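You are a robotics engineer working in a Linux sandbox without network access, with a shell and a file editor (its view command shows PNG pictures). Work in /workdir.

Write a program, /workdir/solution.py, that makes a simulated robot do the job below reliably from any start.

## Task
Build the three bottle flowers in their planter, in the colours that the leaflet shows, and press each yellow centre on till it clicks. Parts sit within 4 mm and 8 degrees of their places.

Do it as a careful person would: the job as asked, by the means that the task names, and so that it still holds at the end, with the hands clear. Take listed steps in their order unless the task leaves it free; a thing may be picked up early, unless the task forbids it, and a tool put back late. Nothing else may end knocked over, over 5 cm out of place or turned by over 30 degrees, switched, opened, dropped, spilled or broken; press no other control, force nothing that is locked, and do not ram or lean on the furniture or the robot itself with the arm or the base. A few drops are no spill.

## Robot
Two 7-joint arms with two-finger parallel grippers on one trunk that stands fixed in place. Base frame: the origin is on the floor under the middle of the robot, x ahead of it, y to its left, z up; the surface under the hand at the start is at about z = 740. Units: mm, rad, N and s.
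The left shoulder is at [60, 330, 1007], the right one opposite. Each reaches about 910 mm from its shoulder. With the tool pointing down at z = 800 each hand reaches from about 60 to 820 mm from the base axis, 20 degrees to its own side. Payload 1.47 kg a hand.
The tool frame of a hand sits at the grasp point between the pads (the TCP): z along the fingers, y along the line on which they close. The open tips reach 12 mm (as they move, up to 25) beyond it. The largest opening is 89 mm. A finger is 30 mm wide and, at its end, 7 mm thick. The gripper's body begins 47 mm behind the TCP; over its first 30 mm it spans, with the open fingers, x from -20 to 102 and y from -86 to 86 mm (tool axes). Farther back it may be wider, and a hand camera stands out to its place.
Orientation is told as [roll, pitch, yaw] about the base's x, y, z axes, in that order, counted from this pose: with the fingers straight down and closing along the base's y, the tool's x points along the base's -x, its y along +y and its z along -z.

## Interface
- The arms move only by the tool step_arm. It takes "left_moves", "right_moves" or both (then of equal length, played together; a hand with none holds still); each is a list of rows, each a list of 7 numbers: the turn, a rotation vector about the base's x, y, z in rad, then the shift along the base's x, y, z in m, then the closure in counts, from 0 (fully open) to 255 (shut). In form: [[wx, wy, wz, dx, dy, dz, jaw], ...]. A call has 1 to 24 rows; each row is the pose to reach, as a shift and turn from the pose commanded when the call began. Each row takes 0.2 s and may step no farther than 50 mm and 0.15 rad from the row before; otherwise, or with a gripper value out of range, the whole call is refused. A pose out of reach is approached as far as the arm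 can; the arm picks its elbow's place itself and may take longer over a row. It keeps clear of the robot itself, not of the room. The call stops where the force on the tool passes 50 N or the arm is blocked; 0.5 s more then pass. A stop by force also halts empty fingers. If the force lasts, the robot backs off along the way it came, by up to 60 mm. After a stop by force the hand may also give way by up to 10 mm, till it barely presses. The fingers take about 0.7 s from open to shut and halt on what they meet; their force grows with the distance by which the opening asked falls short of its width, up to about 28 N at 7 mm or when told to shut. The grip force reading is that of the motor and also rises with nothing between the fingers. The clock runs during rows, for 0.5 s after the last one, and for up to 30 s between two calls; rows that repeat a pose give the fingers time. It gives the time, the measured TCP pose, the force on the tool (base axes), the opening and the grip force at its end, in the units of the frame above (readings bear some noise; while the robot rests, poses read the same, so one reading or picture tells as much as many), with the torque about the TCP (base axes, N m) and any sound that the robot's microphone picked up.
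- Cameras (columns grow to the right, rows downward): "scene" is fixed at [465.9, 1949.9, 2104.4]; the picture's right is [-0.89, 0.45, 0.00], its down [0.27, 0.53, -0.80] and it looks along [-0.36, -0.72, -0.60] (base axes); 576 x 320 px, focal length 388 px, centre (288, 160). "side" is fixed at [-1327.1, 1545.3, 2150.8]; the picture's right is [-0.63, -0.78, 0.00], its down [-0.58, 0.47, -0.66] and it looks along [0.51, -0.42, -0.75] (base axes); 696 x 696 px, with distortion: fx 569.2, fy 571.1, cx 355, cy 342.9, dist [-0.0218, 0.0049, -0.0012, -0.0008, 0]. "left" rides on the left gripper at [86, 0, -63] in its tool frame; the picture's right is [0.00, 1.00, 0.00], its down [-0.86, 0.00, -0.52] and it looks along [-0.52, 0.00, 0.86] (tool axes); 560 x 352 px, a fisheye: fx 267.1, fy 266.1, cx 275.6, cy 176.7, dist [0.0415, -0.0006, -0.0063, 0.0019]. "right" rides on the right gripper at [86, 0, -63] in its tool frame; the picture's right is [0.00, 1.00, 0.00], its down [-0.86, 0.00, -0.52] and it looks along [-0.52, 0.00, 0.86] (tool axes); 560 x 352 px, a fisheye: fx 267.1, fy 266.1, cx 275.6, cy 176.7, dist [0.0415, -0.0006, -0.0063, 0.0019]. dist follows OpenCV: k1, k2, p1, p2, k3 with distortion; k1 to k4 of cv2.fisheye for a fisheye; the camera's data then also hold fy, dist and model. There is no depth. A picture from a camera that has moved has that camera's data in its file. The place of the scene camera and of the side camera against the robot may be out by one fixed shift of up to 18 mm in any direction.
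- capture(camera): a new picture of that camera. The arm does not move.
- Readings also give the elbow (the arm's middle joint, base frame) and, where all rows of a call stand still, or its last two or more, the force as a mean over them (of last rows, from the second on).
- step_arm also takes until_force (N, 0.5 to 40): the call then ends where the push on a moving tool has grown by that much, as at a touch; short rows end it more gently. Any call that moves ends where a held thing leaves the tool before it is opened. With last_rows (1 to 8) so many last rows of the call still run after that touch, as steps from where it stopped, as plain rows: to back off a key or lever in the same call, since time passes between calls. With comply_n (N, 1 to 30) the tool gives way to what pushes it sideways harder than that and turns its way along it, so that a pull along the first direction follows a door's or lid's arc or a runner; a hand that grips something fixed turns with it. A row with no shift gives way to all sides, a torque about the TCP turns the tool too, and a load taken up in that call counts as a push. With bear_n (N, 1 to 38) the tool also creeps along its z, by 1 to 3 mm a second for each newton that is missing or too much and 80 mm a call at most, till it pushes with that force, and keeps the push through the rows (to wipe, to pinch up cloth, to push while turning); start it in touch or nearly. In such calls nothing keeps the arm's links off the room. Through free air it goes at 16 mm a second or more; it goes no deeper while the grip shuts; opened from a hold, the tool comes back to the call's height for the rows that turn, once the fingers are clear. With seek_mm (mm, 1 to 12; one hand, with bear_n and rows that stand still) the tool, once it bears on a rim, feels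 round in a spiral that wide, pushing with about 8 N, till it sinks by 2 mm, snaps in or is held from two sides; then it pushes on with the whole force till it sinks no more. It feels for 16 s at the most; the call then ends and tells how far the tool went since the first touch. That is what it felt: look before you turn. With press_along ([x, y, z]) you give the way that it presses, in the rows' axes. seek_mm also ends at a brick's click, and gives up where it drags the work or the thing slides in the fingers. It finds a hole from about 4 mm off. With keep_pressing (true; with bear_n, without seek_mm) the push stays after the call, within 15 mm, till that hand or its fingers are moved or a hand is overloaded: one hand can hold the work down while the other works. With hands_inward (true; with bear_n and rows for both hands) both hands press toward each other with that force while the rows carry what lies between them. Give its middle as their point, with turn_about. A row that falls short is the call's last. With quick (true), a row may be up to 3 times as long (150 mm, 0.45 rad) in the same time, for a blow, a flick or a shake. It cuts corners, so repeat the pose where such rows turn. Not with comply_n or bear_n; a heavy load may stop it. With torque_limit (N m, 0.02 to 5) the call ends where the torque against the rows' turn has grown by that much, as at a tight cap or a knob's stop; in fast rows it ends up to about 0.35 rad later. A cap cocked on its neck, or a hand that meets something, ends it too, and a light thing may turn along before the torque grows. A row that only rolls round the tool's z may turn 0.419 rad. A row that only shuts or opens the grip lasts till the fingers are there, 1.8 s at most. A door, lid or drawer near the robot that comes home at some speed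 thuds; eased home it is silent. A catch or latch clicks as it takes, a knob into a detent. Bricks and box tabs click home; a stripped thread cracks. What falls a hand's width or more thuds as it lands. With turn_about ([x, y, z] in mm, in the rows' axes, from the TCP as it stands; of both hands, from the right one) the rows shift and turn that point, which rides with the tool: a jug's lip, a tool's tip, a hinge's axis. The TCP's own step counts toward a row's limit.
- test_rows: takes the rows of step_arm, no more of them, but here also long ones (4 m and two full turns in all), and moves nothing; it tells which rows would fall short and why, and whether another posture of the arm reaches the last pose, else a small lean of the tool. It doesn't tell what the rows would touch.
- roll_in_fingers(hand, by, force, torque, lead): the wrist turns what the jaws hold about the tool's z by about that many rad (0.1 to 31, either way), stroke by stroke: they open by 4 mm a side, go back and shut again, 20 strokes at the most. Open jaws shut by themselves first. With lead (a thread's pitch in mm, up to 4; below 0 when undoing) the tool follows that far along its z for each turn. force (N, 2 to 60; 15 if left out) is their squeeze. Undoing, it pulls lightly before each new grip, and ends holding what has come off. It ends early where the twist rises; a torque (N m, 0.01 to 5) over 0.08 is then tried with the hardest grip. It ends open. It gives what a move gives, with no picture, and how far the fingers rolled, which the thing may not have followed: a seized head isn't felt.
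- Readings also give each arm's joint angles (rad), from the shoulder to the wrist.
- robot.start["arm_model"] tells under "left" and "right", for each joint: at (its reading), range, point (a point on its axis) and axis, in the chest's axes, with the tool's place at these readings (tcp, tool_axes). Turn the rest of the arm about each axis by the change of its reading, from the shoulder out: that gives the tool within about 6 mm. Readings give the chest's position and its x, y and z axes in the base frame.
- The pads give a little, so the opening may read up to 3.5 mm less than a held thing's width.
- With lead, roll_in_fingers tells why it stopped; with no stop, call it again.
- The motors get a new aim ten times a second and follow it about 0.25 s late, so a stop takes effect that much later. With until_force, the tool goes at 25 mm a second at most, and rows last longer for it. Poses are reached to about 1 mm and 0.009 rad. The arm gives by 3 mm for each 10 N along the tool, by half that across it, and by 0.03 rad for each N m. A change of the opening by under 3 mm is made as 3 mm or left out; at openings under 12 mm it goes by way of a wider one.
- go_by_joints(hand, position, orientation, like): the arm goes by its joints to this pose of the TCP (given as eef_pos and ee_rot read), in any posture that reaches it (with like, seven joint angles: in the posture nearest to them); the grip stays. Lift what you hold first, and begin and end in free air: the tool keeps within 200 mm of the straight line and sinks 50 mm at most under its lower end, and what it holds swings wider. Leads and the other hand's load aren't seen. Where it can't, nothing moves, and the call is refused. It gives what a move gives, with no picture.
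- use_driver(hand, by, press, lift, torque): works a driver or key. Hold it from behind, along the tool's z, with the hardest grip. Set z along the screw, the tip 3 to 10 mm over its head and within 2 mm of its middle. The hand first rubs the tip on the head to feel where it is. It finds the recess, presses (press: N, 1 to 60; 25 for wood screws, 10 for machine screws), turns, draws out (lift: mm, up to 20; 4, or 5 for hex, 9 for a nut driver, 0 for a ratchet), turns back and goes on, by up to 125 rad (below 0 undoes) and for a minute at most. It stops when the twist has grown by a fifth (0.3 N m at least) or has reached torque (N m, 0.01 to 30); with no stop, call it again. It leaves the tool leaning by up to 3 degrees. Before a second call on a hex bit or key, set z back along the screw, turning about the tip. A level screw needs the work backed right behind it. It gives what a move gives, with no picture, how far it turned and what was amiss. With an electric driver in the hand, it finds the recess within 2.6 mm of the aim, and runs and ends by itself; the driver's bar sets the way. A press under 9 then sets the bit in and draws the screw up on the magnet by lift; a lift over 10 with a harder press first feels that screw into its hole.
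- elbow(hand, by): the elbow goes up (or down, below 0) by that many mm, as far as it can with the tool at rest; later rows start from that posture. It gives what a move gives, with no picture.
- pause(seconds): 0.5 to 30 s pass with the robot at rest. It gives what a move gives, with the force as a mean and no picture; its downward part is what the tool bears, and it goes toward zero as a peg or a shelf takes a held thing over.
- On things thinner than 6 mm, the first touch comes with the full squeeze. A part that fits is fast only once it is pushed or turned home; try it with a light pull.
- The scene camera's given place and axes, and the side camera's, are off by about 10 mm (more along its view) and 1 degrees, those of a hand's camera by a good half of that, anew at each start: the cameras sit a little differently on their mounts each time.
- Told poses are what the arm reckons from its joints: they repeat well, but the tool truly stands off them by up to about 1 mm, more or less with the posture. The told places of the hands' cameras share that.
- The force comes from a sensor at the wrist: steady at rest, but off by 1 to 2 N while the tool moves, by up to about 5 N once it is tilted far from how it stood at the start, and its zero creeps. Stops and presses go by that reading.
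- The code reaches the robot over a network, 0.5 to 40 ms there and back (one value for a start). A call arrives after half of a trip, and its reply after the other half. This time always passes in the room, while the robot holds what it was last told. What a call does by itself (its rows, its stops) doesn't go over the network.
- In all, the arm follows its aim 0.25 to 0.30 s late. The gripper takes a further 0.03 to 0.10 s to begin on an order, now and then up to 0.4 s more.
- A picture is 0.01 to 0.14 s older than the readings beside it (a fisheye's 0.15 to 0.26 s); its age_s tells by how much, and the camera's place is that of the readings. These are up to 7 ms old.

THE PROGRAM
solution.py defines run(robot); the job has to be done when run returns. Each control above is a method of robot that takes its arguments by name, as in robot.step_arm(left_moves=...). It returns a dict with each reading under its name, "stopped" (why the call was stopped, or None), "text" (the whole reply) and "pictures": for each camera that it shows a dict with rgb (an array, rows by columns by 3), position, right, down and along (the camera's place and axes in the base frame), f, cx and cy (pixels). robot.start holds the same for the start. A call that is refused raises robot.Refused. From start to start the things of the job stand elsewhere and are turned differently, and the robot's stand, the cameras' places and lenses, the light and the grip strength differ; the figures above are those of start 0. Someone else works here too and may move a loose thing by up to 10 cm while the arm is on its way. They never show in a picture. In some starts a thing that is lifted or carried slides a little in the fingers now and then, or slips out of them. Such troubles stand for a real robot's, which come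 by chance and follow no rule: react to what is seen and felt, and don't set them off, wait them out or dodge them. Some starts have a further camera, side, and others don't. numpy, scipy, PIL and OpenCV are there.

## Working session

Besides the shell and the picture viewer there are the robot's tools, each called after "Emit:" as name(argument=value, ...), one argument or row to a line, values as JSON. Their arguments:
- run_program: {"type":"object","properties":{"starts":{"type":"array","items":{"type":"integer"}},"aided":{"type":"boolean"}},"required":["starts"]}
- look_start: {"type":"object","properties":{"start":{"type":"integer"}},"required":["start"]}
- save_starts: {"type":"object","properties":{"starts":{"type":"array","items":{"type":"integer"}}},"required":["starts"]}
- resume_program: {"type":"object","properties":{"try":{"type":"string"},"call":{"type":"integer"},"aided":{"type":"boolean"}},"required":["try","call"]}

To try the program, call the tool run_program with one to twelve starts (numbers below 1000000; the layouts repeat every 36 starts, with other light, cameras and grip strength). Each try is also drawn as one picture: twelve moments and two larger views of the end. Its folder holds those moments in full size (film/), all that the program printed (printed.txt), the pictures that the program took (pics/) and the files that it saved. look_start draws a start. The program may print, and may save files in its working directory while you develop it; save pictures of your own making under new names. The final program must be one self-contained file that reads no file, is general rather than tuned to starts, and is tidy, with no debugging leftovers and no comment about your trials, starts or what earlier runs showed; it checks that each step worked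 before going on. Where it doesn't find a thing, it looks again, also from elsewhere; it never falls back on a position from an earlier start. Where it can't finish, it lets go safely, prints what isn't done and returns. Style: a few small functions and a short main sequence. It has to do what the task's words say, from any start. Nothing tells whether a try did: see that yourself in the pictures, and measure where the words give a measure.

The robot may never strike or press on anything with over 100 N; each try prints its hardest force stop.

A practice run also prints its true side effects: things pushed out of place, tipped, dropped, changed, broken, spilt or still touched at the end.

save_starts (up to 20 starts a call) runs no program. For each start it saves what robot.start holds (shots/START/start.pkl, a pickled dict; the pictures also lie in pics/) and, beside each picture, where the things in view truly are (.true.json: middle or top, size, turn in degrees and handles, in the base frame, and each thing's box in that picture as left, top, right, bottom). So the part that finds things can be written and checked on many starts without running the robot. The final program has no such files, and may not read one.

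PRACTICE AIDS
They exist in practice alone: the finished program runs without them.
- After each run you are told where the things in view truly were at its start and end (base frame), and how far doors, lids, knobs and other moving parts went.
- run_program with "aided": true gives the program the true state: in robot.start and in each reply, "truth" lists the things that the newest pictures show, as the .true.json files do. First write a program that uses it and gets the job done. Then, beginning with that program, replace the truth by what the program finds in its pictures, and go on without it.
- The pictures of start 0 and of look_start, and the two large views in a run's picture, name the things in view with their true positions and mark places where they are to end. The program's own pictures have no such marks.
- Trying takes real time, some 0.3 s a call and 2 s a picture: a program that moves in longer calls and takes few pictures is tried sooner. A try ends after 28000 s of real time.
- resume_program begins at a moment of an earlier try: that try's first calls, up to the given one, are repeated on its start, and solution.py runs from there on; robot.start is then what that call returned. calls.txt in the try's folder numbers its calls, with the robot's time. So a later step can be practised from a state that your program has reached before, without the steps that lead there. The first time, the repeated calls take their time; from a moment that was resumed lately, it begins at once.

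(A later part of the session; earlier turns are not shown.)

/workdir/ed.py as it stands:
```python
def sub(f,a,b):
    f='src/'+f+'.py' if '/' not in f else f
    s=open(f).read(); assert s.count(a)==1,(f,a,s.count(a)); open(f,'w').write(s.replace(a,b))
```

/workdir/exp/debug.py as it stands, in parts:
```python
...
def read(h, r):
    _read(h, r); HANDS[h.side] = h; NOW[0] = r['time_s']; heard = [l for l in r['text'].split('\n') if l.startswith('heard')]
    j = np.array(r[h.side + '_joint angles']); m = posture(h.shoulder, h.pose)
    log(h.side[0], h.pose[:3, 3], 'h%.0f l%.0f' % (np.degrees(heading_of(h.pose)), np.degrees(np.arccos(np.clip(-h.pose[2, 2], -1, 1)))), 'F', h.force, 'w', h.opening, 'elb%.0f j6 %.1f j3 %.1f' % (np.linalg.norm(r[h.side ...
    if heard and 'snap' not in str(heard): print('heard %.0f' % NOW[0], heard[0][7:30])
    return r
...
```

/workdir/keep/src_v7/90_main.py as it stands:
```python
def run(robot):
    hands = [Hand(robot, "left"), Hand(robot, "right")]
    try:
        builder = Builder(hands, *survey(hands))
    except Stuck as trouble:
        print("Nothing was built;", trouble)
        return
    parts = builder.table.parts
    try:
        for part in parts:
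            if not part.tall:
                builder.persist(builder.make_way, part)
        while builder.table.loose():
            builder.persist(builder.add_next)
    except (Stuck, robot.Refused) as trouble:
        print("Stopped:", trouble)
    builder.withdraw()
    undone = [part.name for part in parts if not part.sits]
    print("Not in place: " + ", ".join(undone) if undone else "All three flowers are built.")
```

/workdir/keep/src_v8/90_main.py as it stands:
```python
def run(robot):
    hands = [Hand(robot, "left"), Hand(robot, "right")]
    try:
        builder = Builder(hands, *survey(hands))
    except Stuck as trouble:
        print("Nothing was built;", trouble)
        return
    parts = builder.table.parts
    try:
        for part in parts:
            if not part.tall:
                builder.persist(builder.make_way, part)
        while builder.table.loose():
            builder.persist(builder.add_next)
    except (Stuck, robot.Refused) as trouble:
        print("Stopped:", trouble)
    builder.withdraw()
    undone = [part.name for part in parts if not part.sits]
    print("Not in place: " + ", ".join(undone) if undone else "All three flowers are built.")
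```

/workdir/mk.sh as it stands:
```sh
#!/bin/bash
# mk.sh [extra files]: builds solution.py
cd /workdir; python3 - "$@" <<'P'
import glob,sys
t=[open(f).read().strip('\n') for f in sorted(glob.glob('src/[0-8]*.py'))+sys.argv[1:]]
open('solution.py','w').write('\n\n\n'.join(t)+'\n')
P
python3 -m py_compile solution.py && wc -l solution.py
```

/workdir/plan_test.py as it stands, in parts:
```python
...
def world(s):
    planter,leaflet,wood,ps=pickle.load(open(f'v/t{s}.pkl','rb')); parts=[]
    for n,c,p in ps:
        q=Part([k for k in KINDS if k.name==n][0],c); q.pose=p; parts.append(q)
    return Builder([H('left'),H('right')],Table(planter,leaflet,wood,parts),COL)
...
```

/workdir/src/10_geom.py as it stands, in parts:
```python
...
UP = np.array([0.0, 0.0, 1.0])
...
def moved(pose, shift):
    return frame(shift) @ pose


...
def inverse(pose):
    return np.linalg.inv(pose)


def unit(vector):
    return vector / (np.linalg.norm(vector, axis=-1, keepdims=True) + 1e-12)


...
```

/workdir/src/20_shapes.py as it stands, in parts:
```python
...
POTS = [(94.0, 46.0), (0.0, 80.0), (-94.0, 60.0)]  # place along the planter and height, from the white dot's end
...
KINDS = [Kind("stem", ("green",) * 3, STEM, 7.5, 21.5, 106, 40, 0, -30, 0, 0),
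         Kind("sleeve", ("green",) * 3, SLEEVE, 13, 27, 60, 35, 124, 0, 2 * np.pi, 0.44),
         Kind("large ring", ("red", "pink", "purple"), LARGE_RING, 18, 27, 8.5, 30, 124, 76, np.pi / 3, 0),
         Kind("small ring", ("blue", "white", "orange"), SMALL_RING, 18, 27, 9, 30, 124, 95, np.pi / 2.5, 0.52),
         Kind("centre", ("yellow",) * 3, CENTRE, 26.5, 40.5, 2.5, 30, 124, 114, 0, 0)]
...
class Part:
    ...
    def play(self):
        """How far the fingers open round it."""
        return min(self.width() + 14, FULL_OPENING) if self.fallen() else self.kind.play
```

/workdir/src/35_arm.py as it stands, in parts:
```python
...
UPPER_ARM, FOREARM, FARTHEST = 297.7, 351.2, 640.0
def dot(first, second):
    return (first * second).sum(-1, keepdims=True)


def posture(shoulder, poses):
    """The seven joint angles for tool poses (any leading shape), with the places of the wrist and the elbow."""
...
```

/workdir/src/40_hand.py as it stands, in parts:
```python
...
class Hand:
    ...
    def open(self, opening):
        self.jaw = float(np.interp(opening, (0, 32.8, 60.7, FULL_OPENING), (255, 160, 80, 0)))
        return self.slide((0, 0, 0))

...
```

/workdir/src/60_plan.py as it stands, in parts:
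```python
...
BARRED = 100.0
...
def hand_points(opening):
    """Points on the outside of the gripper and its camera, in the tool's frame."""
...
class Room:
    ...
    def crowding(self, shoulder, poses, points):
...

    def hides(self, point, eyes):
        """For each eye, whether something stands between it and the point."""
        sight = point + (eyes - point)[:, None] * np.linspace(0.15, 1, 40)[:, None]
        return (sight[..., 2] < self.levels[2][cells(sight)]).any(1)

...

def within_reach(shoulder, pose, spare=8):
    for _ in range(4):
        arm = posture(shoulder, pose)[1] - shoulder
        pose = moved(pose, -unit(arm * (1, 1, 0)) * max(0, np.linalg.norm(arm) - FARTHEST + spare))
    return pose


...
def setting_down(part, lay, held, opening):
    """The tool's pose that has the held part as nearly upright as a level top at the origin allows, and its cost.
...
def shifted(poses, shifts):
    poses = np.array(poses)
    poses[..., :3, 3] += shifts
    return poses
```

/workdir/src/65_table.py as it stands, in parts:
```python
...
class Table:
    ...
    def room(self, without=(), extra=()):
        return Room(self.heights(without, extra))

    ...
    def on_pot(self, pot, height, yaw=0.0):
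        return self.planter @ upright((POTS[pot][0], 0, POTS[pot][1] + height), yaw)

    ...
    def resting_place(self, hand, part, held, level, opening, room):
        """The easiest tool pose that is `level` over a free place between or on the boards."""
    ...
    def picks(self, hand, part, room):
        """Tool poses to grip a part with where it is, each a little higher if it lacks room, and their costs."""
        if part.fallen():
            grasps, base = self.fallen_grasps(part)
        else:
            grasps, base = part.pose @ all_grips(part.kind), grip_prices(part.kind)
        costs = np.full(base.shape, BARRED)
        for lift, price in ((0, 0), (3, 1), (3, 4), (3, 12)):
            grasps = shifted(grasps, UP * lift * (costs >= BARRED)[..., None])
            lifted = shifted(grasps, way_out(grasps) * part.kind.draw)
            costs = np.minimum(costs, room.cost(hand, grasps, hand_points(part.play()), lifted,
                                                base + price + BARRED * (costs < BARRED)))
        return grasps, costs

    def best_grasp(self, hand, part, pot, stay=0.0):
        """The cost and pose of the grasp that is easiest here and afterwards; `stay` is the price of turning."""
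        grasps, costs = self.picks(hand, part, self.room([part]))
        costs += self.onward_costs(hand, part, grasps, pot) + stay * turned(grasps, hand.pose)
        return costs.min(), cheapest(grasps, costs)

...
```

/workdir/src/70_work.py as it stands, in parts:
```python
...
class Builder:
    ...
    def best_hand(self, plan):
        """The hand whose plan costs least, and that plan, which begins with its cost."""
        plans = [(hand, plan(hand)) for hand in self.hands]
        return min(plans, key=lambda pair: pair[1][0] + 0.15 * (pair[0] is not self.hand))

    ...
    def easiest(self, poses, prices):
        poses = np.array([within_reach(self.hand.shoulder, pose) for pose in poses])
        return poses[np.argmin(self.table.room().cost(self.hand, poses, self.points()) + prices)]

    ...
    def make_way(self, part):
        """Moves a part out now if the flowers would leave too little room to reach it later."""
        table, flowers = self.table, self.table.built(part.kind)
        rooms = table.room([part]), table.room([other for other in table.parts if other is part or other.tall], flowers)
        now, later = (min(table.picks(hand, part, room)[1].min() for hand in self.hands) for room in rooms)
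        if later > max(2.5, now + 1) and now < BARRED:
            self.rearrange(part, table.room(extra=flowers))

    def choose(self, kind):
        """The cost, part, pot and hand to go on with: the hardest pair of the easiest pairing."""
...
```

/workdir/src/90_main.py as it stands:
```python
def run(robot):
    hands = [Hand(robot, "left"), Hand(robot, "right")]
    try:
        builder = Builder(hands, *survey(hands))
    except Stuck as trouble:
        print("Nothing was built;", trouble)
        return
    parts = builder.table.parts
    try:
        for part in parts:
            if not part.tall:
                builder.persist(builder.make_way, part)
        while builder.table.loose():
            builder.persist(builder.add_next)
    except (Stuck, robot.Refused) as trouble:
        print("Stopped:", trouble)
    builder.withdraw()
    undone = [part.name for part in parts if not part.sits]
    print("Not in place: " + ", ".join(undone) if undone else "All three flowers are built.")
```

```bash
cd /workdir && cat > t40.py <<'P'
# offline: costs of the whole nominal plan in recorded worlds
__name__='x'; exec(open('plan_test.py').read())
for s in sorted(int(f[3:-4]) for f in glob.glob('v/t*.pkl')):
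    B=world(s); T=B.table; t0=time.process_time(); out=[]
    def rearrange(part,room):
        h,(c,g)=B.best_hand(lambda h:T.best_grasp(h,part,None)); held,lay,play=inverse(g)@part.pose,part.pose,part.play(); part.pose=None
        part.pose=T.resting_place(h,part,held,setting_down(part,lay,held,play)[0],play,room)@held; out.append(f'[{part.colour} {c:.1f}]')
    B.rearrange=rearrange
    for p in T.parts:
        if not p.tall: B.make_way(p)
    for k in KINDS:
        for _ in POTS:
            c,part,pot,h=B.choose(k); out.append('%s%.1f'%(h.side[0],c)); B.hand=h; part.pot=pot; part.pose=T.on_pot(pot,k.seat,k.yaw)
    print(s,*out,'|%.0fs'%(time.process_time()-t0),flush=True)
P
ls v/t*.pkl | tr '\n' ' '; export OMP_NUM_THREADS=1 OPENBLAS_NUM_THREADS=1; (python3 t40.py > v/before.txt 2>&1 &) ; sleep 5
cat > e39.py <<'P'
from ed import sub
sub('60_plan','''def within_reach(shoulder, pose, spare=8):
    for _ in range(4):
        arm = posture(shoulder, pose)[1] - shoulder
        pose = moved(pose, -unit(arm * (1, 1, 0)) * max(0, np.linalg.norm(arm) - FARTHEST + spare))
    return pose
''','''def within_reach(shoulder, poses, spare=8):
    for _ in range(4):
        arm = posture(shoulder, poses)[1] - shoulder
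        poses = shifted(poses, -unit(arm * (1, 1, 0)) * (np.sqrt(dot(arm, arm)) - FARTHEST + spare).clip(0))
    return poses
''')
sub('60_plan','''    def hides(self, point, eyes):''','''    def cuts_off(self, shoulder, poses, points):
        """For each pose, whether something bars the way down to it, which has to slant if the arm is stretched."""
        ways = (within_reach(shoulder, shifted(poses, UP * 150)) - poses)[:, :3, 3]
        barred = np.hypot(*ways[:, :2].T) > 2
        barred[barred] = np.any([self.crowding(shoulder, shifted(poses, ways * share)[barred], points) >= BARRED
                                 for share in (0.2, 0.35, 0.5, 0.65, 0.8)], 0)
        return barred

    def hides(self, point, eyes):''')
sub('65_table','''                                                base + price + BARRED * (costs < BARRED)))
        return grasps, costs
''','''                                                base + price + BARRED * (costs < BARRED)))
        costs[costs < BARRED] += BARRED * room.cuts_off(hand.shoulder, grasps[costs < BARRED], hand_points(part.play()))
        return grasps, costs
''')
sub('70_work','''        poses = np.array([within_reach(self.hand.shoulder, pose) for pose in poses])
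''','''        poses = within_reach(self.hand.shoulder, np.array(poses))
''')
P
python3 e39.py && python3 t39.py | head -6; timeout 540 python3 t40.py > v/after.txt 2>&1; wc -l v/before.txt v/after.txt
```

```text
v/t111.pkl v/t116.pkl v/t118.pkl v/t119.pkl v/t120.pkl v/t121.pkl v/t122.pkl v/t123.pkl v/t124.pkl v/t125.pkl v/t126.pkl v/t127.pkl v/t130.pkl v/t131.pkl v/t133.pkl v/t134.pkl v/t135.pkl v/t137.pkl v/t165.pkl v/t37.pkl v/t38.pkl v/t40.pkl v/t41.pkl v/t42.pkl v/t43.pkl v/t44.pkl v/t45.pkl v/t46.pkl v/t48.pkl v/t49.pkl v/t51.pkl v/t52.pkl v/t53.pkl v/t55.pkl [752.25  84.99 759.  ]
3.8 [752.37  93.44 776.15] h-91 [(27, 4, array([1., 1., 1., 1., 0., 0., 0., 0.])), (28, 4, array([1., 1., 1., 1., 0., 0., 0., 0.]))]
2.3 [754.99  87.77 776.88] h-85 [(27, 4, array([1., 1., 1., 0., 0., 0., 0., 0.])), (28, 4, array([1., 1., 1., 0., 0., 0., 0., 0.]))]
6.7 [749.37  93.44 776.15] h-91 [(27, 4, array([4., 4., 4., 1., 0., 0., 0., 0.])), (28, 4, array([4., 4., 4., 1., 0., 0., 0., 0.]))]
3.0 [752.33  94.68 776.8 ] h-91 [(27, 4, array([1., 1., 1., 1., 0., 0., 0., 0.])), (28, 4, array([1., 1., 1., 1., 0., 0., 0., 0.]))]
3.8 [752.37  89.44 776.15] h-91 [(27, 4, array([1., 1., 1., 1., 0., 0., 0., 0.])), (28, 4, array([1., 1., 1., 1., 0., 0., 0., 0.]))]
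  18 v/before.txt
  16 v/after.txt
  34 total
```

```bash
cd /workdir; pgrep -af t40.py; wc -l v/before.txt v/after.txt; python3 - <<'P'
a={l.split()[0]:l.strip() for l in open('/workdir/v/before.txt')}; b={l.split()[0]:l.strip() for l in open('/workdir/v/after.txt')}
for k in b:
    if k in a:
        same=a[k].split('|')[0]==b[k].split('|')[0]
        print(k,'same',a[k].split('|')[1],b[k].split('|')[1]) if same else print('-',a[k],'\n+',b[k])
P
```

```text
  34 v/before.txt
  16 v/after.txt
  50 total
37 same 36s 32s
38 same 27s 24s
40 same 24s 20s
41 same 31s 28s
42 same 22s 25s
43 same 22s 31s
44 same 26s 24s
45 same 20s 21s
46 same 17s 19s
48 same 18s 26s
49 same 29s 44s
51 same 39s 39s
52 same 33s 38s
53 same 33s 37s
55 same 44s 46s
111 same 40s 41s
```

```bash
cd /workdir && ./mk.sh src/90_main.py && awk 'length>120' solution.py | wc -l && cp solution.py keep/final_v9.py && cp -r src keep/src_v9 && diff keep/final_v8.py solution.py
```

```text
1805 solution.py
0
131a132
> LEAFLET_AND_FOOT = {"white": LEAFLET["white"] + [box((0, 304), (-212, 212), (0, 3))]}
765,766c766,767
< def find_parts(views, part, count):
<     """Up to so many poses of standing parts like this one, the surest first."""
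---
> def find_parts(views, part, count, least):
>     """Up to so many poses of standing parts like this one that fit better than `least`, the surest first."""
769c770
<     for place in spots(score, 8 if part.tall else part.radius, count + 4):
---
>     for place in spots(score, 8 if part.tall else part.radius, count + 12):
773c774
<         if share > 0.35 and all(np.linalg.norm((pose - other)[:2, 3]) > 20 for _, other in found):
---
>         if share > least and all(np.linalg.norm((pose - other)[:2, 3]) > 20 for _, other in found):
804,805c805,806
< def find_stray(views, part):
<     """The pose of a part that may lie anywhere and any way up, or None."""
---
> def find_stray(views, part, least):
>     """The pose of a part that may lie anywhere and any way up, or None if nothing fits better than `least`."""
825c826
<     return max([(0.35, None), *found], key=lambda result: result[0])[1]
---
>     return max([(least, None), *found], key=lambda result: result[0])[1]
848c849
< def find_kit(views):
---
> def find_kit(views, least):
854c855
<             for part, pose in zip(alike, find_parts(views, alike[0], len(alike))):
---
>             for part, pose in zip(alike, find_parts(views, alike[0], len(alike), least)):
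945a947,954
>     def cuts_off(self, shoulder, poses, points):
>         """For each pose, whether something bars the way down to it, which has to slant if the arm is stretched."""
>         ways = (within_reach(shoulder, shifted(poses, UP * 150)) - poses)[:, :3, 3]
>         barred = np.hypot(*ways[:, :2].T) > 2
>         barred[barred] = np.any([self.crowding(shoulder, shifted(poses, ways * share)[barred], points) >= BARRED
>                                  for share in (0.2, 0.35, 0.5, 0.65, 0.8)], 0)
>         return barred
> 
973c982
< def within_reach(shoulder, pose, spare=8):
---
> def within_reach(shoulder, poses, spare=8):
975,977c984,986
<         arm = posture(shoulder, pose)[1] - shoulder
<         pose = moved(pose, -unit(arm * (1, 1, 0)) * max(0, np.linalg.norm(arm) - FARTHEST + spare))
<     return pose
---
>         arm = posture(shoulder, poses)[1] - shoulder
>         poses = shifted(poses, -unit(arm * (1, 1, 0)) * (np.sqrt(dot(arm, arm)) - FARTHEST + spare).clip(0))
>     return poses
1208a1218
>         costs[costs < BARRED] += BARRED * room.cuts_off(hand.shoulder, grasps[costs < BARRED], hand_points(part.play()))
1281c1291
<     for places in LOOKOUTS:
---
>     for places, least in zip(LOOKOUTS, (0.5, 0.35)):
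1291,1292c1301,1302
<         beside = [view.without(pieces_of(LEAFLET, leaflet)) for view in views]
<         parts = find_kit(beside)
---
>         beside = [view.without(pieces_of(LEAFLET_AND_FOOT, leaflet)) for view in views]
>         parts = find_kit(beside, least)
1349c1359
<         poses = np.array([within_reach(self.hand.shoulder, pose) for pose in poses])
---
>         poses = within_reach(self.hand.shoulder, np.array(poses))
1380c1390
<             views.append(view.without(pieces_of(LEAFLET, self.table.leaflet) + held + without))
---
>             views.append(view.without(pieces_of(LEAFLET_AND_FOOT, self.table.leaflet) + held + without))
1407c1417
<         part.pose = find_stray(views, part)
---
>         part.pose = find_stray(views, part, 0.42 if place is None else 0.35)
```

Emit:
run_program(
  starts=[118,174,176,177,178,179,180,181],
)

```text
start 118: the program ran to its end; ended at 975 s after 534 calls; force stops 0; side effects: none; picture: runs/038_start118/film.png
truly, at the start (base frame, mm): plaster planter middle [626.0, -66.0, 780.0], turned -76.0 degrees; flower stem middle [577.0, -472.0, 826.0], turned -88.0 degrees; leaf sleeve middle [567.0, -390.0, 787.0], turned -88.0 degrees; large petal ring middle [847.0, 239.0, 749.0], turned 92.0 degrees; small petal ring middle [534.0, 428.0, 749.0], turned 119.0 degrees; flower stem middle [662.0, -468.0, 826.0], turned -88.0 degrees; leaf sleeve middle [659.0, -386.0, 787.0], turned -88.0 degrees; large petal ring middle [503.0, 311.0, 758.0], turned 76.0 degrees; small petal ring middle [442.0, 221.0, 749.0], turned 71.0 degrees; flower stem middle [747.0, -465.0, 826.0], turned -88.0 degrees; leaf sleeve middle [750.0, -382.0, 787.0], turned -88.0 degrees; large petal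 ring middle [726.0, 464.0, 749.0], turned 103.0 degrees; small petal ring middle [761.0, 40.0, 749.0], turned 113.0 degrees; flower centre middle [484.0, 11.0, 747.0], turned -135.0 degrees; flower centre middle [741.0, -179.0, 747.0], turned -144.0 degrees; flower centre middle [461.0, -291.0, 747.0], turned -32.0 degrees
truly, at the end (base frame, mm): plaster planter middle [626.0, -66.0, 780.0], turned -76.0 degrees; flower stem middle [650.0, -157.0, 833.0], turned -72.0 degrees; leaf sleeve middle [627.0, -67.0, 858.0], turned -51.0 degrees; large petal ring middle [603.0, 25.0, 885.0], turned 105.0 degrees; small petal ring middle [603.0, 27.0, 904.0], turned 98.0 degrees; flower stem middle [603.0, 25.0, 847.0], turned -85.0 degrees; leaf sleeve middle [650.0, -158.0, 824.0], turned -50.0 degrees; large petal ring middle [626.0, -67.0, 905.0], turned -16.0 degrees; small petal ring middle [626.0, -65.0, 924.0], turned 98.0 degrees; flower stem middle [626.0, -66.0, 867.0], turned -74.0 degrees; leaf sleeve middle [604.0, 24.0, 838.0], turned -51.0 degrees; large petal ring middle [650.0, -157.0, 871.0], turned 104.0 degrees; small petal ring middle [650.0, -155.0, 890.0], turned 96.0 degrees; flower centre middle [650.0, -157.0, 907.0], turned -133.0 degrees; flower centre middle [603.0, 25.0, 921.0], turned -141.0 degrees; flower centre middle [626.0, -66.0, 941.0], turned 4.0 degrees
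All three flowers are built.

start 174: the program ran to its end; ended at 869 s after 499 calls; force stops 0; side effects: none; picture: runs/038_start174/film.png
truly, at the start (base frame, mm): plaster planter middle [478.0, 124.0, 780.0], turned -93.0 degrees; flower stem middle [376.0, -276.0, 826.0], turned -97.0 degrees; leaf sleeve middle [379.0, -194.0, 787.0], turned -97.0 degrees; large petal ring middle [613.0, 562.0, 755.0], turned 109.0 degrees; small petal ring middle [377.0, 65.0, 749.0], turned 171.0 degrees; flower stem middle [460.0, -287.0, 826.0], turned -97.0 degrees; leaf sleeve middle [470.0, -205.0, 787.0], turned -97.0 degrees; large petal ring middle [591.0, 402.0, 759.0], turned -36.0 degrees; small petal ring middle [333.0, 569.0, 749.0], turned -179.0 degrees; flower stem middle [544.0, -297.0, 826.0], turned -97.0 degrees; leaf sleeve middle [561.0, -217.0, 787.0], turned -97.0 degrees; large petal ring middle [474.0, 489.0, 758.0], turned -87.0 degrees; small petal ring middle [315.0, 265.0, 749.0], turned -143.0 degrees; flower centre middle [722.0, -213.0, 747.0], turned 11.0 degrees; flower centre middle [436.0, -433.0, 747.0], turned 121.0 degrees; flower centre middle [586.0, 206.0, 747.0], turned -44.0 degrees
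truly, at the end (base frame, mm): plaster planter middle [478.0, 124.0, 780.0], turned -93.0 degrees; flower stem middle [474.0, 31.0, 833.0], turned -101.0 degrees; leaf sleeve middle [478.0, 124.0, 858.0], turned -68.0 degrees; large petal ring middle [484.0, 219.0, 885.0], turned 27.0 degrees; small petal ring middle [484.0, 220.0, 904.0], turned 81.0 degrees; flower stem middle [483.0, 218.0, 847.0], turned -34.0 degrees; leaf sleeve middle [483.0, 217.0, 838.0], turned -68.0 degrees; large petal ring middle [478.0, 125.0, 905.0], turned -94.0 degrees; small petal ring middle [477.0, 126.0, 924.0], turned 152.0 degrees; flower stem middle [478.0, 125.0, 867.0], turned -96.0 degrees; leaf sleeve middle [474.0, 30.0, 824.0], turned -68.0 degrees; large petal ring middle [474.0, 31.0, 871.0], turned -33.0 degrees; small petal ring middle [473.0, 31.0, 890.0], turned -134.0 degrees; flower centre middle [474.0, 32.0, 907.0], turned 38.0 degrees; flower centre middle [478.0, 125.0, 941.0], turned -163.0 degrees; flower centre middle [484.0, 219.0, 921.0], turned 32.0 degrees
All three flowers are built.

start 176: the program ran to its end; ended at 844 s after 476 calls; force stops 0; side effects: none; picture: runs/038_start176/film.png
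truly, at the start (base frame, mm): plaster planter middle [490.0, 0.0, 780.0], turned -90.0 degrees; flower stem middle [405.0, -395.0, 826.0], turned -90.0 degrees; leaf sleeve middle [398.0, -313.0, 787.0], turned -90.0 degrees; large petal ring middle [721.0, 458.0, 749.0], turned -18.0 degrees; small petal ring middle [362.0, 115.0, 749.0], turned 147.0 degrees; flower stem middle [490.0, -395.0, 826.0], turned -90.0 degrees; leaf sleeve middle [490.0, -313.0, 787.0], turned -90.0 degrees; large petal ring middle [360.0, 440.0, 755.0], turned 46.0 degrees; small petal ring middle [610.0, 39.0, 749.0], turned -46.0 degrees; flower stem middle [575.0, -395.0, 826.0], turned -90.0 degrees; leaf sleeve middle [582.0, -313.0, 787.0], turned -90.0 degrees; large petal ring middle [510.0, 387.0, 758.0], turned -90.0 degrees; small petal ring middle [558.0, 193.0, 758.0], turned 34.0 degrees; flower centre middle [531.0, -490.0, 747.0], turned -98.0 degrees; flower centre middle [638.0, -104.0, 747.0], turned 136.0 degrees; flower centre middle [382.0, -80.0, 747.0], turned 65.0 degrees
truly, at the end (base frame, mm): plaster planter middle [490.0, 0.0, 780.0], turned -90.0 degrees; flower stem middle [490.0, 94.0, 847.0], turned -41.0 degrees; leaf sleeve middle [490.0, 94.0, 838.0], turned -65.0 degrees; large petal ring middle [490.0, 95.0, 885.0], turned -31.0 degrees; small petal ring middle [488.0, 95.0, 904.0], turned 156.0 degrees; flower stem middle [490.0, 0.0, 867.0], turned -52.0 degrees; leaf sleeve middle [490.0, -1.0, 858.0], turned -64.0 degrees; large petal ring middle [490.0, 0.0, 905.0], turned 151.0 degrees; small petal ring middle [492.0, 1.0, 924.0], turned 15.0 degrees; flower stem middle [490.0, -94.0, 833.0], turned -53.0 degrees; leaf sleeve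 middle [490.0, -94.0, 824.0], turned -64.0 degrees; large petal ring middle [490.0, -94.0, 871.0], turned -90.0 degrees; small petal ring middle [491.0, -93.0, 890.0], turned 12.0 degrees; flower centre middle [490.0, -94.0, 907.0], turned -98.0 degrees; flower centre middle [490.0, 94.0, 921.0], turned 137.0 degrees; flower centre middle [490.0, 0.0, 941.0], turned 36.0 degrees
All three flowers are built.

start 177: the program ran to its end; ended at 887 s after 507 calls; force stops 0; side effects: none; picture: runs/038_start177/film.png
truly, at the start (base frame, mm): plaster planter middle [417.0, 66.0, 780.0], turned -90.0 degrees; flower stem middle [350.0, -332.0, 826.0], turned -83.0 degrees; leaf sleeve middle [333.0, -252.0, 787.0], turned -83.0 degrees; large petal ring middle [721.0, 392.0, 749.0], turned 81.0 degrees; small petal ring middle [324.0, 314.0, 758.0], turned 142.0 degrees; flower stem middle [435.0, -322.0, 826.0], turned -83.0 degrees; leaf sleeve middle [424.0, -240.0, 787.0], turned -83.0 degrees; large petal ring middle [304.0, 485.0, 751.0], turned 154.0 degrees; small petal ring middle [529.0, 285.0, 758.0], turned -118.0 degrees; flower stem middle [519.0, -311.0, 826.0], turned -83.0 degrees; leaf sleeve middle [516.0, -229.0, 787.0], turned -83.0 degrees; large petal ring middle [461.0, 457.0, 758.0], turned -97.0 degrees; small petal ring middle [536.0, 155.0, 749.0], turned -34.0 degrees; flower centre middle [565.0, -477.0, 747.0], turned -33.0 degrees; flower centre middle [294.0, 48.0, 747.0], turned 156.0 degrees; flower centre middle [322.0, -47.0, 747.0], turned -33.0 degrees
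truly, at the end (base frame, mm): plaster planter middle [417.0, 66.0, 780.0], turned -90.0 degrees; flower stem middle [418.0, -28.0, 833.0], turned -11.0 degrees; leaf sleeve middle [418.0, 159.0, 838.0], turned -65.0 degrees; large petal ring middle [418.0, 160.0, 885.0], turned 90.0 degrees; small petal ring middle [416.0, 160.0, 904.0], turned 155.0 degrees; flower stem middle [417.0, 160.0, 847.0], turned -51.0 degrees; leaf sleeve middle [417.0, 66.0, 858.0], turned -65.0 degrees; large petal ring middle [417.0, 67.0, 905.0], turned -92.0 degrees; small petal ring middle [416.0, 67.0, 924.0], turned 156.0 degrees; flower stem middle [417.0, 67.0, 867.0], turned -39.0 degrees; leaf sleeve middle [418.0, -29.0, 824.0], turned -65.0 degrees; large petal ring middle [418.0, -29.0, 871.0], turned 90.0 degrees; small petal ring middle [419.0, -30.0, 890.0], turned -60.0 degrees; flower centre middle [419.0, -29.0, 907.0], turned -32.0 degrees; flower centre middle [417.0, 67.0, 941.0], turned 139.0 degrees; flower centre middle [418.0, 160.0, 921.0], turned 32.0 degrees
All three flowers are built.

start 178: the program ran to its end; ended at 937 s after 529 calls; force stops 0; side effects: none; picture: runs/038_start178/film.png
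truly, at the start (base frame, mm): plaster planter middle [507.0, 82.0, 780.0], turned -80.0 degrees; flower stem middle [421.0, -314.0, 826.0], turned -88.0 degrees; leaf sleeve middle [411.0, -232.0, 787.0], turned -88.0 degrees; large petal ring middle [746.0, 428.0, 749.0], turned 148.0 degrees; small petal ring middle [312.0, 385.0, 753.0], turned -138.0 degrees; flower stem middle [506.0, -311.0, 826.0], turned -88.0 degrees; leaf sleeve middle [503.0, -229.0, 787.0], turned -88.0 degrees; large petal ring middle [328.0, 487.0, 758.0], turned -98.0 degrees; small petal ring middle [597.0, 319.0, 758.0], turned -46.0 degrees; flower stem middle [591.0, -309.0, 826.0], turned -88.0 degrees; leaf sleeve middle [595.0, -226.0, 787.0], turned -88.0 degrees; large petal ring middle [490.0, 533.0, 758.0], turned 92.0 degrees; small petal ring middle [391.0, 215.0, 749.0], turned -158.0 degrees; flower centre middle [404.0, -100.0, 756.0], turned 172.0 degrees; flower centre middle [628.0, -2.0, 747.0], turned -168.0 degrees; flower centre middle [619.0, -157.0, 756.0], turned 90.0 degrees
truly, at the end (base frame, mm): plaster planter middle [507.0, 82.0, 780.0], turned -80.0 degrees; flower stem middle [507.0, 82.0, 867.0], turned -42.0 degrees; leaf sleeve middle [491.0, 174.0, 838.0], turned -55.0 degrees; large petal ring middle [491.0, 174.0, 885.0], turned 100.0 degrees; small petal ring middle [490.0, 173.0, 904.0], turned -122.0 degrees; flower stem middle [490.0, 174.0, 847.0], turned -44.0 degrees; leaf sleeve middle [524.0, -12.0, 824.0], turned -56.0 degrees; large petal ring middle [508.0, 81.0, 905.0], turned -140.0 degrees; small petal ring middle [509.0, 80.0, 924.0], turned -50.0 degrees; flower stem middle [523.0, -11.0, 833.0], turned -84.0 degrees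; leaf sleeve middle [508.0, 81.0, 858.0], turned -57.0 degrees; large petal ring middle [524.0, -11.0, 871.0], turned 38.0 degrees; small petal ring middle [525.0, -13.0, 890.0], turned -51.0 degrees; flower centre middle [490.0, 174.0, 921.0], turned 169.0 degrees; flower centre middle [508.0, 82.0, 941.0], turned -116.0 degrees; flower centre middle [524.0, -11.0, 907.0], turned 93.0 degrees
All three flowers are built.

start 179: the program ran to its end; ended at 884 s after 506 calls; force stops 0; side effects: none; picture: runs/038_start179/film.png
truly, at the start (base frame, mm): plaster planter middle [522.0, -79.0, 780.0], turned -70.0 degrees; flower stem middle [445.0, -463.0, 826.0], turned -90.0 degrees; leaf sleeve middle [437.0, -381.0, 787.0], turned -90.0 degrees; large petal ring middle [742.0, 305.0, 749.0], turned 10.0 degrees; small petal ring middle [716.0, 184.0, 749.0], turned 74.0 degrees; flower stem middle [530.0, -463.0, 826.0], turned -90.0 degrees; leaf sleeve middle [529.0, -381.0, 787.0], turned -90.0 degrees; large petal ring middle [378.0, 246.0, 751.0], turned 57.0 degrees; small petal ring middle [651.0, -62.0, 749.0], turned -101.0 degrees; flower stem middle [615.0, -462.0, 826.0], turned -90.0 degrees; leaf sleeve middle [621.0, -380.0, 787.0], turned -90.0 degrees; large petal ring middle [540.0, 272.0, 758.0], turned -90.0 degrees; small petal ring middle [397.0, -18.0, 749.0], turned -172.0 degrees; flower centre middle [675.0, -422.0, 753.0], turned 148.0 degrees; flower centre middle [705.0, -582.0, 747.0], turned -63.0 degrees; flower centre middle [384.0, -172.0, 747.0], turned 108.0 degrees
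truly, at the end (base frame, mm): plaster planter middle [522.0, -79.0, 780.0], turned -70.0 degrees; leaf sleeve middle [491.0, 9.0, 838.0], turned -46.0 degrees; large petal ring middle [491.0, 10.0, 885.0], turned -10.0 degrees; small petal ring middle [492.0, 11.0, 904.0], turned 33.0 degrees; flower stem middle [522.0, -78.0, 867.0], turned -101.0 degrees; leaf sleeve middle [523.0, -79.0, 858.0], turned -43.0 degrees; large petal ring middle [523.0, -78.0, 905.0], turned -10.0 degrees; small petal ring middle [522.0, -79.0, 924.0], turned -113.0 degrees; flower stem middle [554.0, -167.0, 833.0], turned -69.0 degrees; leaf sleeve middle [555.0, -168.0, 824.0], turned -45.0 degrees; large petal ring middle [555.0, -167.0, 871.0], turned 170.0 degrees; small petal ring middle [556.0, -168.0, 890.0], turned -40.0 degrees; flower centre middle [491.0, 10.0, 921.0], turned 164.0 degrees; flower centre middle [555.0, -167.0, 907.0], turned -60.0 degrees; flower centre middle [522.0, -78.0, 941.0], turned 109.0 degrees; flower second parts board middle [529.0, -368.0, 756.0], turned -90.0 degrees
All three flowers are built.

start 180: the program ran to its end; ended at 850 s after 489 calls; force stops 0; side effects: none; picture: runs/038_start180/film.png
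truly, at the start (base frame, mm): plaster planter middle [607.0, -6.0, 780.0], turned -97.0 degrees; flower stem middle [513.0, -413.0, 826.0], turned -86.0 degrees; leaf sleeve middle [499.0, -332.0, 787.0], turned -86.0 degrees; large petal ring middle [688.0, 382.0, 759.0], turned 12.0 degrees; small petal ring middle [579.0, 185.0, 758.0], turned -131.0 degrees; flower stem middle [598.0, -406.0, 826.0], turned -86.0 degrees; leaf sleeve middle [591.0, -324.0, 787.0], turned -86.0 degrees; large petal ring middle [480.0, 132.0, 749.0], turned 127.0 degrees; small petal ring middle [685.0, 265.0, 758.0], turned -46.0 degrees; flower stem middle [682.0, -399.0, 826.0], turned -86.0 degrees; leaf sleeve middle [683.0, -317.0, 787.0], turned -86.0 degrees; large petal ring middle [497.0, 525.0, 749.0], turned 94.0 degrees; small petal ring middle [481.0, 28.0, 749.0], turned -167.0 degrees; flower centre middle [471.0, -427.0, 756.0], turned 152.0 degrees; flower centre middle [746.0, -423.0, 753.0], turned -108.0 degrees; flower centre middle [759.0, -48.0, 747.0], turned 15.0 degrees
truly, at the end (base frame, mm): plaster planter middle [607.0, -6.0, 780.0], turned -97.0 degrees; flower stem middle [607.0, -6.0, 867.0], turned -64.0 degrees; leaf sleeve middle [607.0, -7.0, 858.0], turned -72.0 degrees; large petal ring middle [619.0, 88.0, 885.0], turned 22.0 degrees; small petal ring middle [618.0, 87.0, 904.0], turned -140.0 degrees; flower stem middle [594.0, -99.0, 833.0], turned -63.0 degrees; leaf sleeve middle [595.0, -100.0, 824.0], turned -71.0 degrees; large petal ring middle [607.0, -6.0, 905.0], turned 143.0 degrees; small petal ring middle [607.0, -7.0, 924.0], turned -68.0 degrees; flower stem middle [619.0, 87.0, 847.0], turned -23.0 degrees; leaf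 sleeve middle [619.0, 86.0, 838.0], turned -72.0 degrees; large petal ring middle [595.0, -100.0, 871.0], turned 83.0 degrees; small petal ring middle [594.0, -98.0, 890.0], turned 149.0 degrees; flower centre middle [595.0, -99.0, 907.0], turned 151.0 degrees; flower centre middle [607.0, -6.0, 941.0], turned -116.0 degrees; flower centre middle [619.0, 87.0, 921.0], turned 27.0 degrees
All three flowers are built.

start 181: the program ran to its end; ended at 920 s after 521 calls; force stops 0; side effects: none; picture: runs/038_start181/film.png
truly, at the start (base frame, mm): plaster planter middle [555.0, 24.0, 780.0], turned -88.0 degrees; flower stem middle [455.0, -345.0, 826.0], turned -90.0 degrees; leaf sleeve middle [448.0, -263.0, 787.0], turned -90.0 degrees; large petal ring middle [667.0, 508.0, 758.0], turned 140.0 degrees; small petal ring middle [673.0, 122.0, 749.0], turned -168.0 degrees; flower stem middle [540.0, -345.0, 826.0], turned -90.0 degrees; leaf sleeve middle [540.0, -263.0, 787.0], turned -90.0 degrees; large petal ring middle [397.0, 403.0, 758.0], turned 18.0 degrees; small petal ring middle [557.0, 263.0, 758.0], turned -161.0 degrees; flower stem middle [625.0, -345.0, 826.0], turned -90.0 degrees; leaf sleeve middle [632.0, -263.0, 787.0], turned -90.0 degrees; large petal ring middle [424.0, 190.0, 749.0], turned -78.0 degrees; small petal ring middle [426.0, 65.0, 749.0], turned 63.0 degrees; flower centre middle [433.0, -14.0, 747.0], turned 91.0 degrees; flower centre middle [749.0, -335.0, 747.0], turned -59.0 degrees; flower centre middle [652.0, -453.0, 747.0], turned -30.0 degrees
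truly, at the end (base frame, mm): plaster planter middle [555.0, 24.0, 780.0], turned -88.0 degrees; flower stem middle [551.0, 119.0, 847.0], turned -52.0 degrees; leaf sleeve middle [555.0, 24.0, 858.0], turned -62.0 degrees; large petal ring middle [551.0, 119.0, 885.0], turned 151.0 degrees; small petal ring middle [550.0, 117.0, 904.0], turned -130.0 degrees; flower stem middle [558.0, -69.0, 833.0], turned -75.0 degrees; leaf sleeve middle [559.0, -70.0, 824.0], turned -62.0 degrees; large petal ring middle [556.0, 25.0, 905.0], turned -28.0 degrees; small petal ring middle [555.0, 24.0, 924.0], turned -131.0 degrees; flower stem middle [555.0, 25.0, 867.0], turned -80.0 degrees; leaf sleeve middle [551.0, 117.0, 838.0], turned -62.0 degrees; large petal ring middle [559.0, -70.0, 871.0], turned -28.0 degrees; small petal ring middle [559.0, -68.0, 890.0], turned 85.0 degrees; flower centre middle [551.0, 118.0, 921.0], turned 117.0 degrees; flower centre middle [559.0, -69.0, 907.0], turned -58.0 degrees; flower centre middle [555.0, 25.0, 941.0], turned -28.0 degrees
Going on after a setback: the fingers missed the yellow centre
All three flowers are built.
```

```bash
cd /workdir && cmp solution.py keep/final_v9.py && echo same && wc -l solution.py && ls
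```

```text
same
1805 solution.py
__pycache__
ba.py
ba2.py
base.py
c2.py
c48.py
cal0.pkl
cam.py
cap_eval.py
cap_shape.py
col.py
dev.py
e38.py
e39.py
ed.py
exp
fall_test.py
fing.py
held.py
held_eval.py
heldv.py
keep
lf.pkl
lg.sh
m2.py
m3.py
m4.py
m5.py
m6.py
m7.py
mapev.py
meas.py
mk.sh
mkresume.py
mkworld.py
o1.txt
o2.txt
pegs.py
pics
plan_test.py
rec_test.py
runs
sheet.py
shots
show.py
sm.py
smoke.py
solution.py
src
start0
t.py
t124.py
t127.py
t131.py
t133.py
t28.py
t37.py
t38.py
t39.py
t40.py
tdrag.py
thome.py
truth.py
up.py
v
wd.py
```

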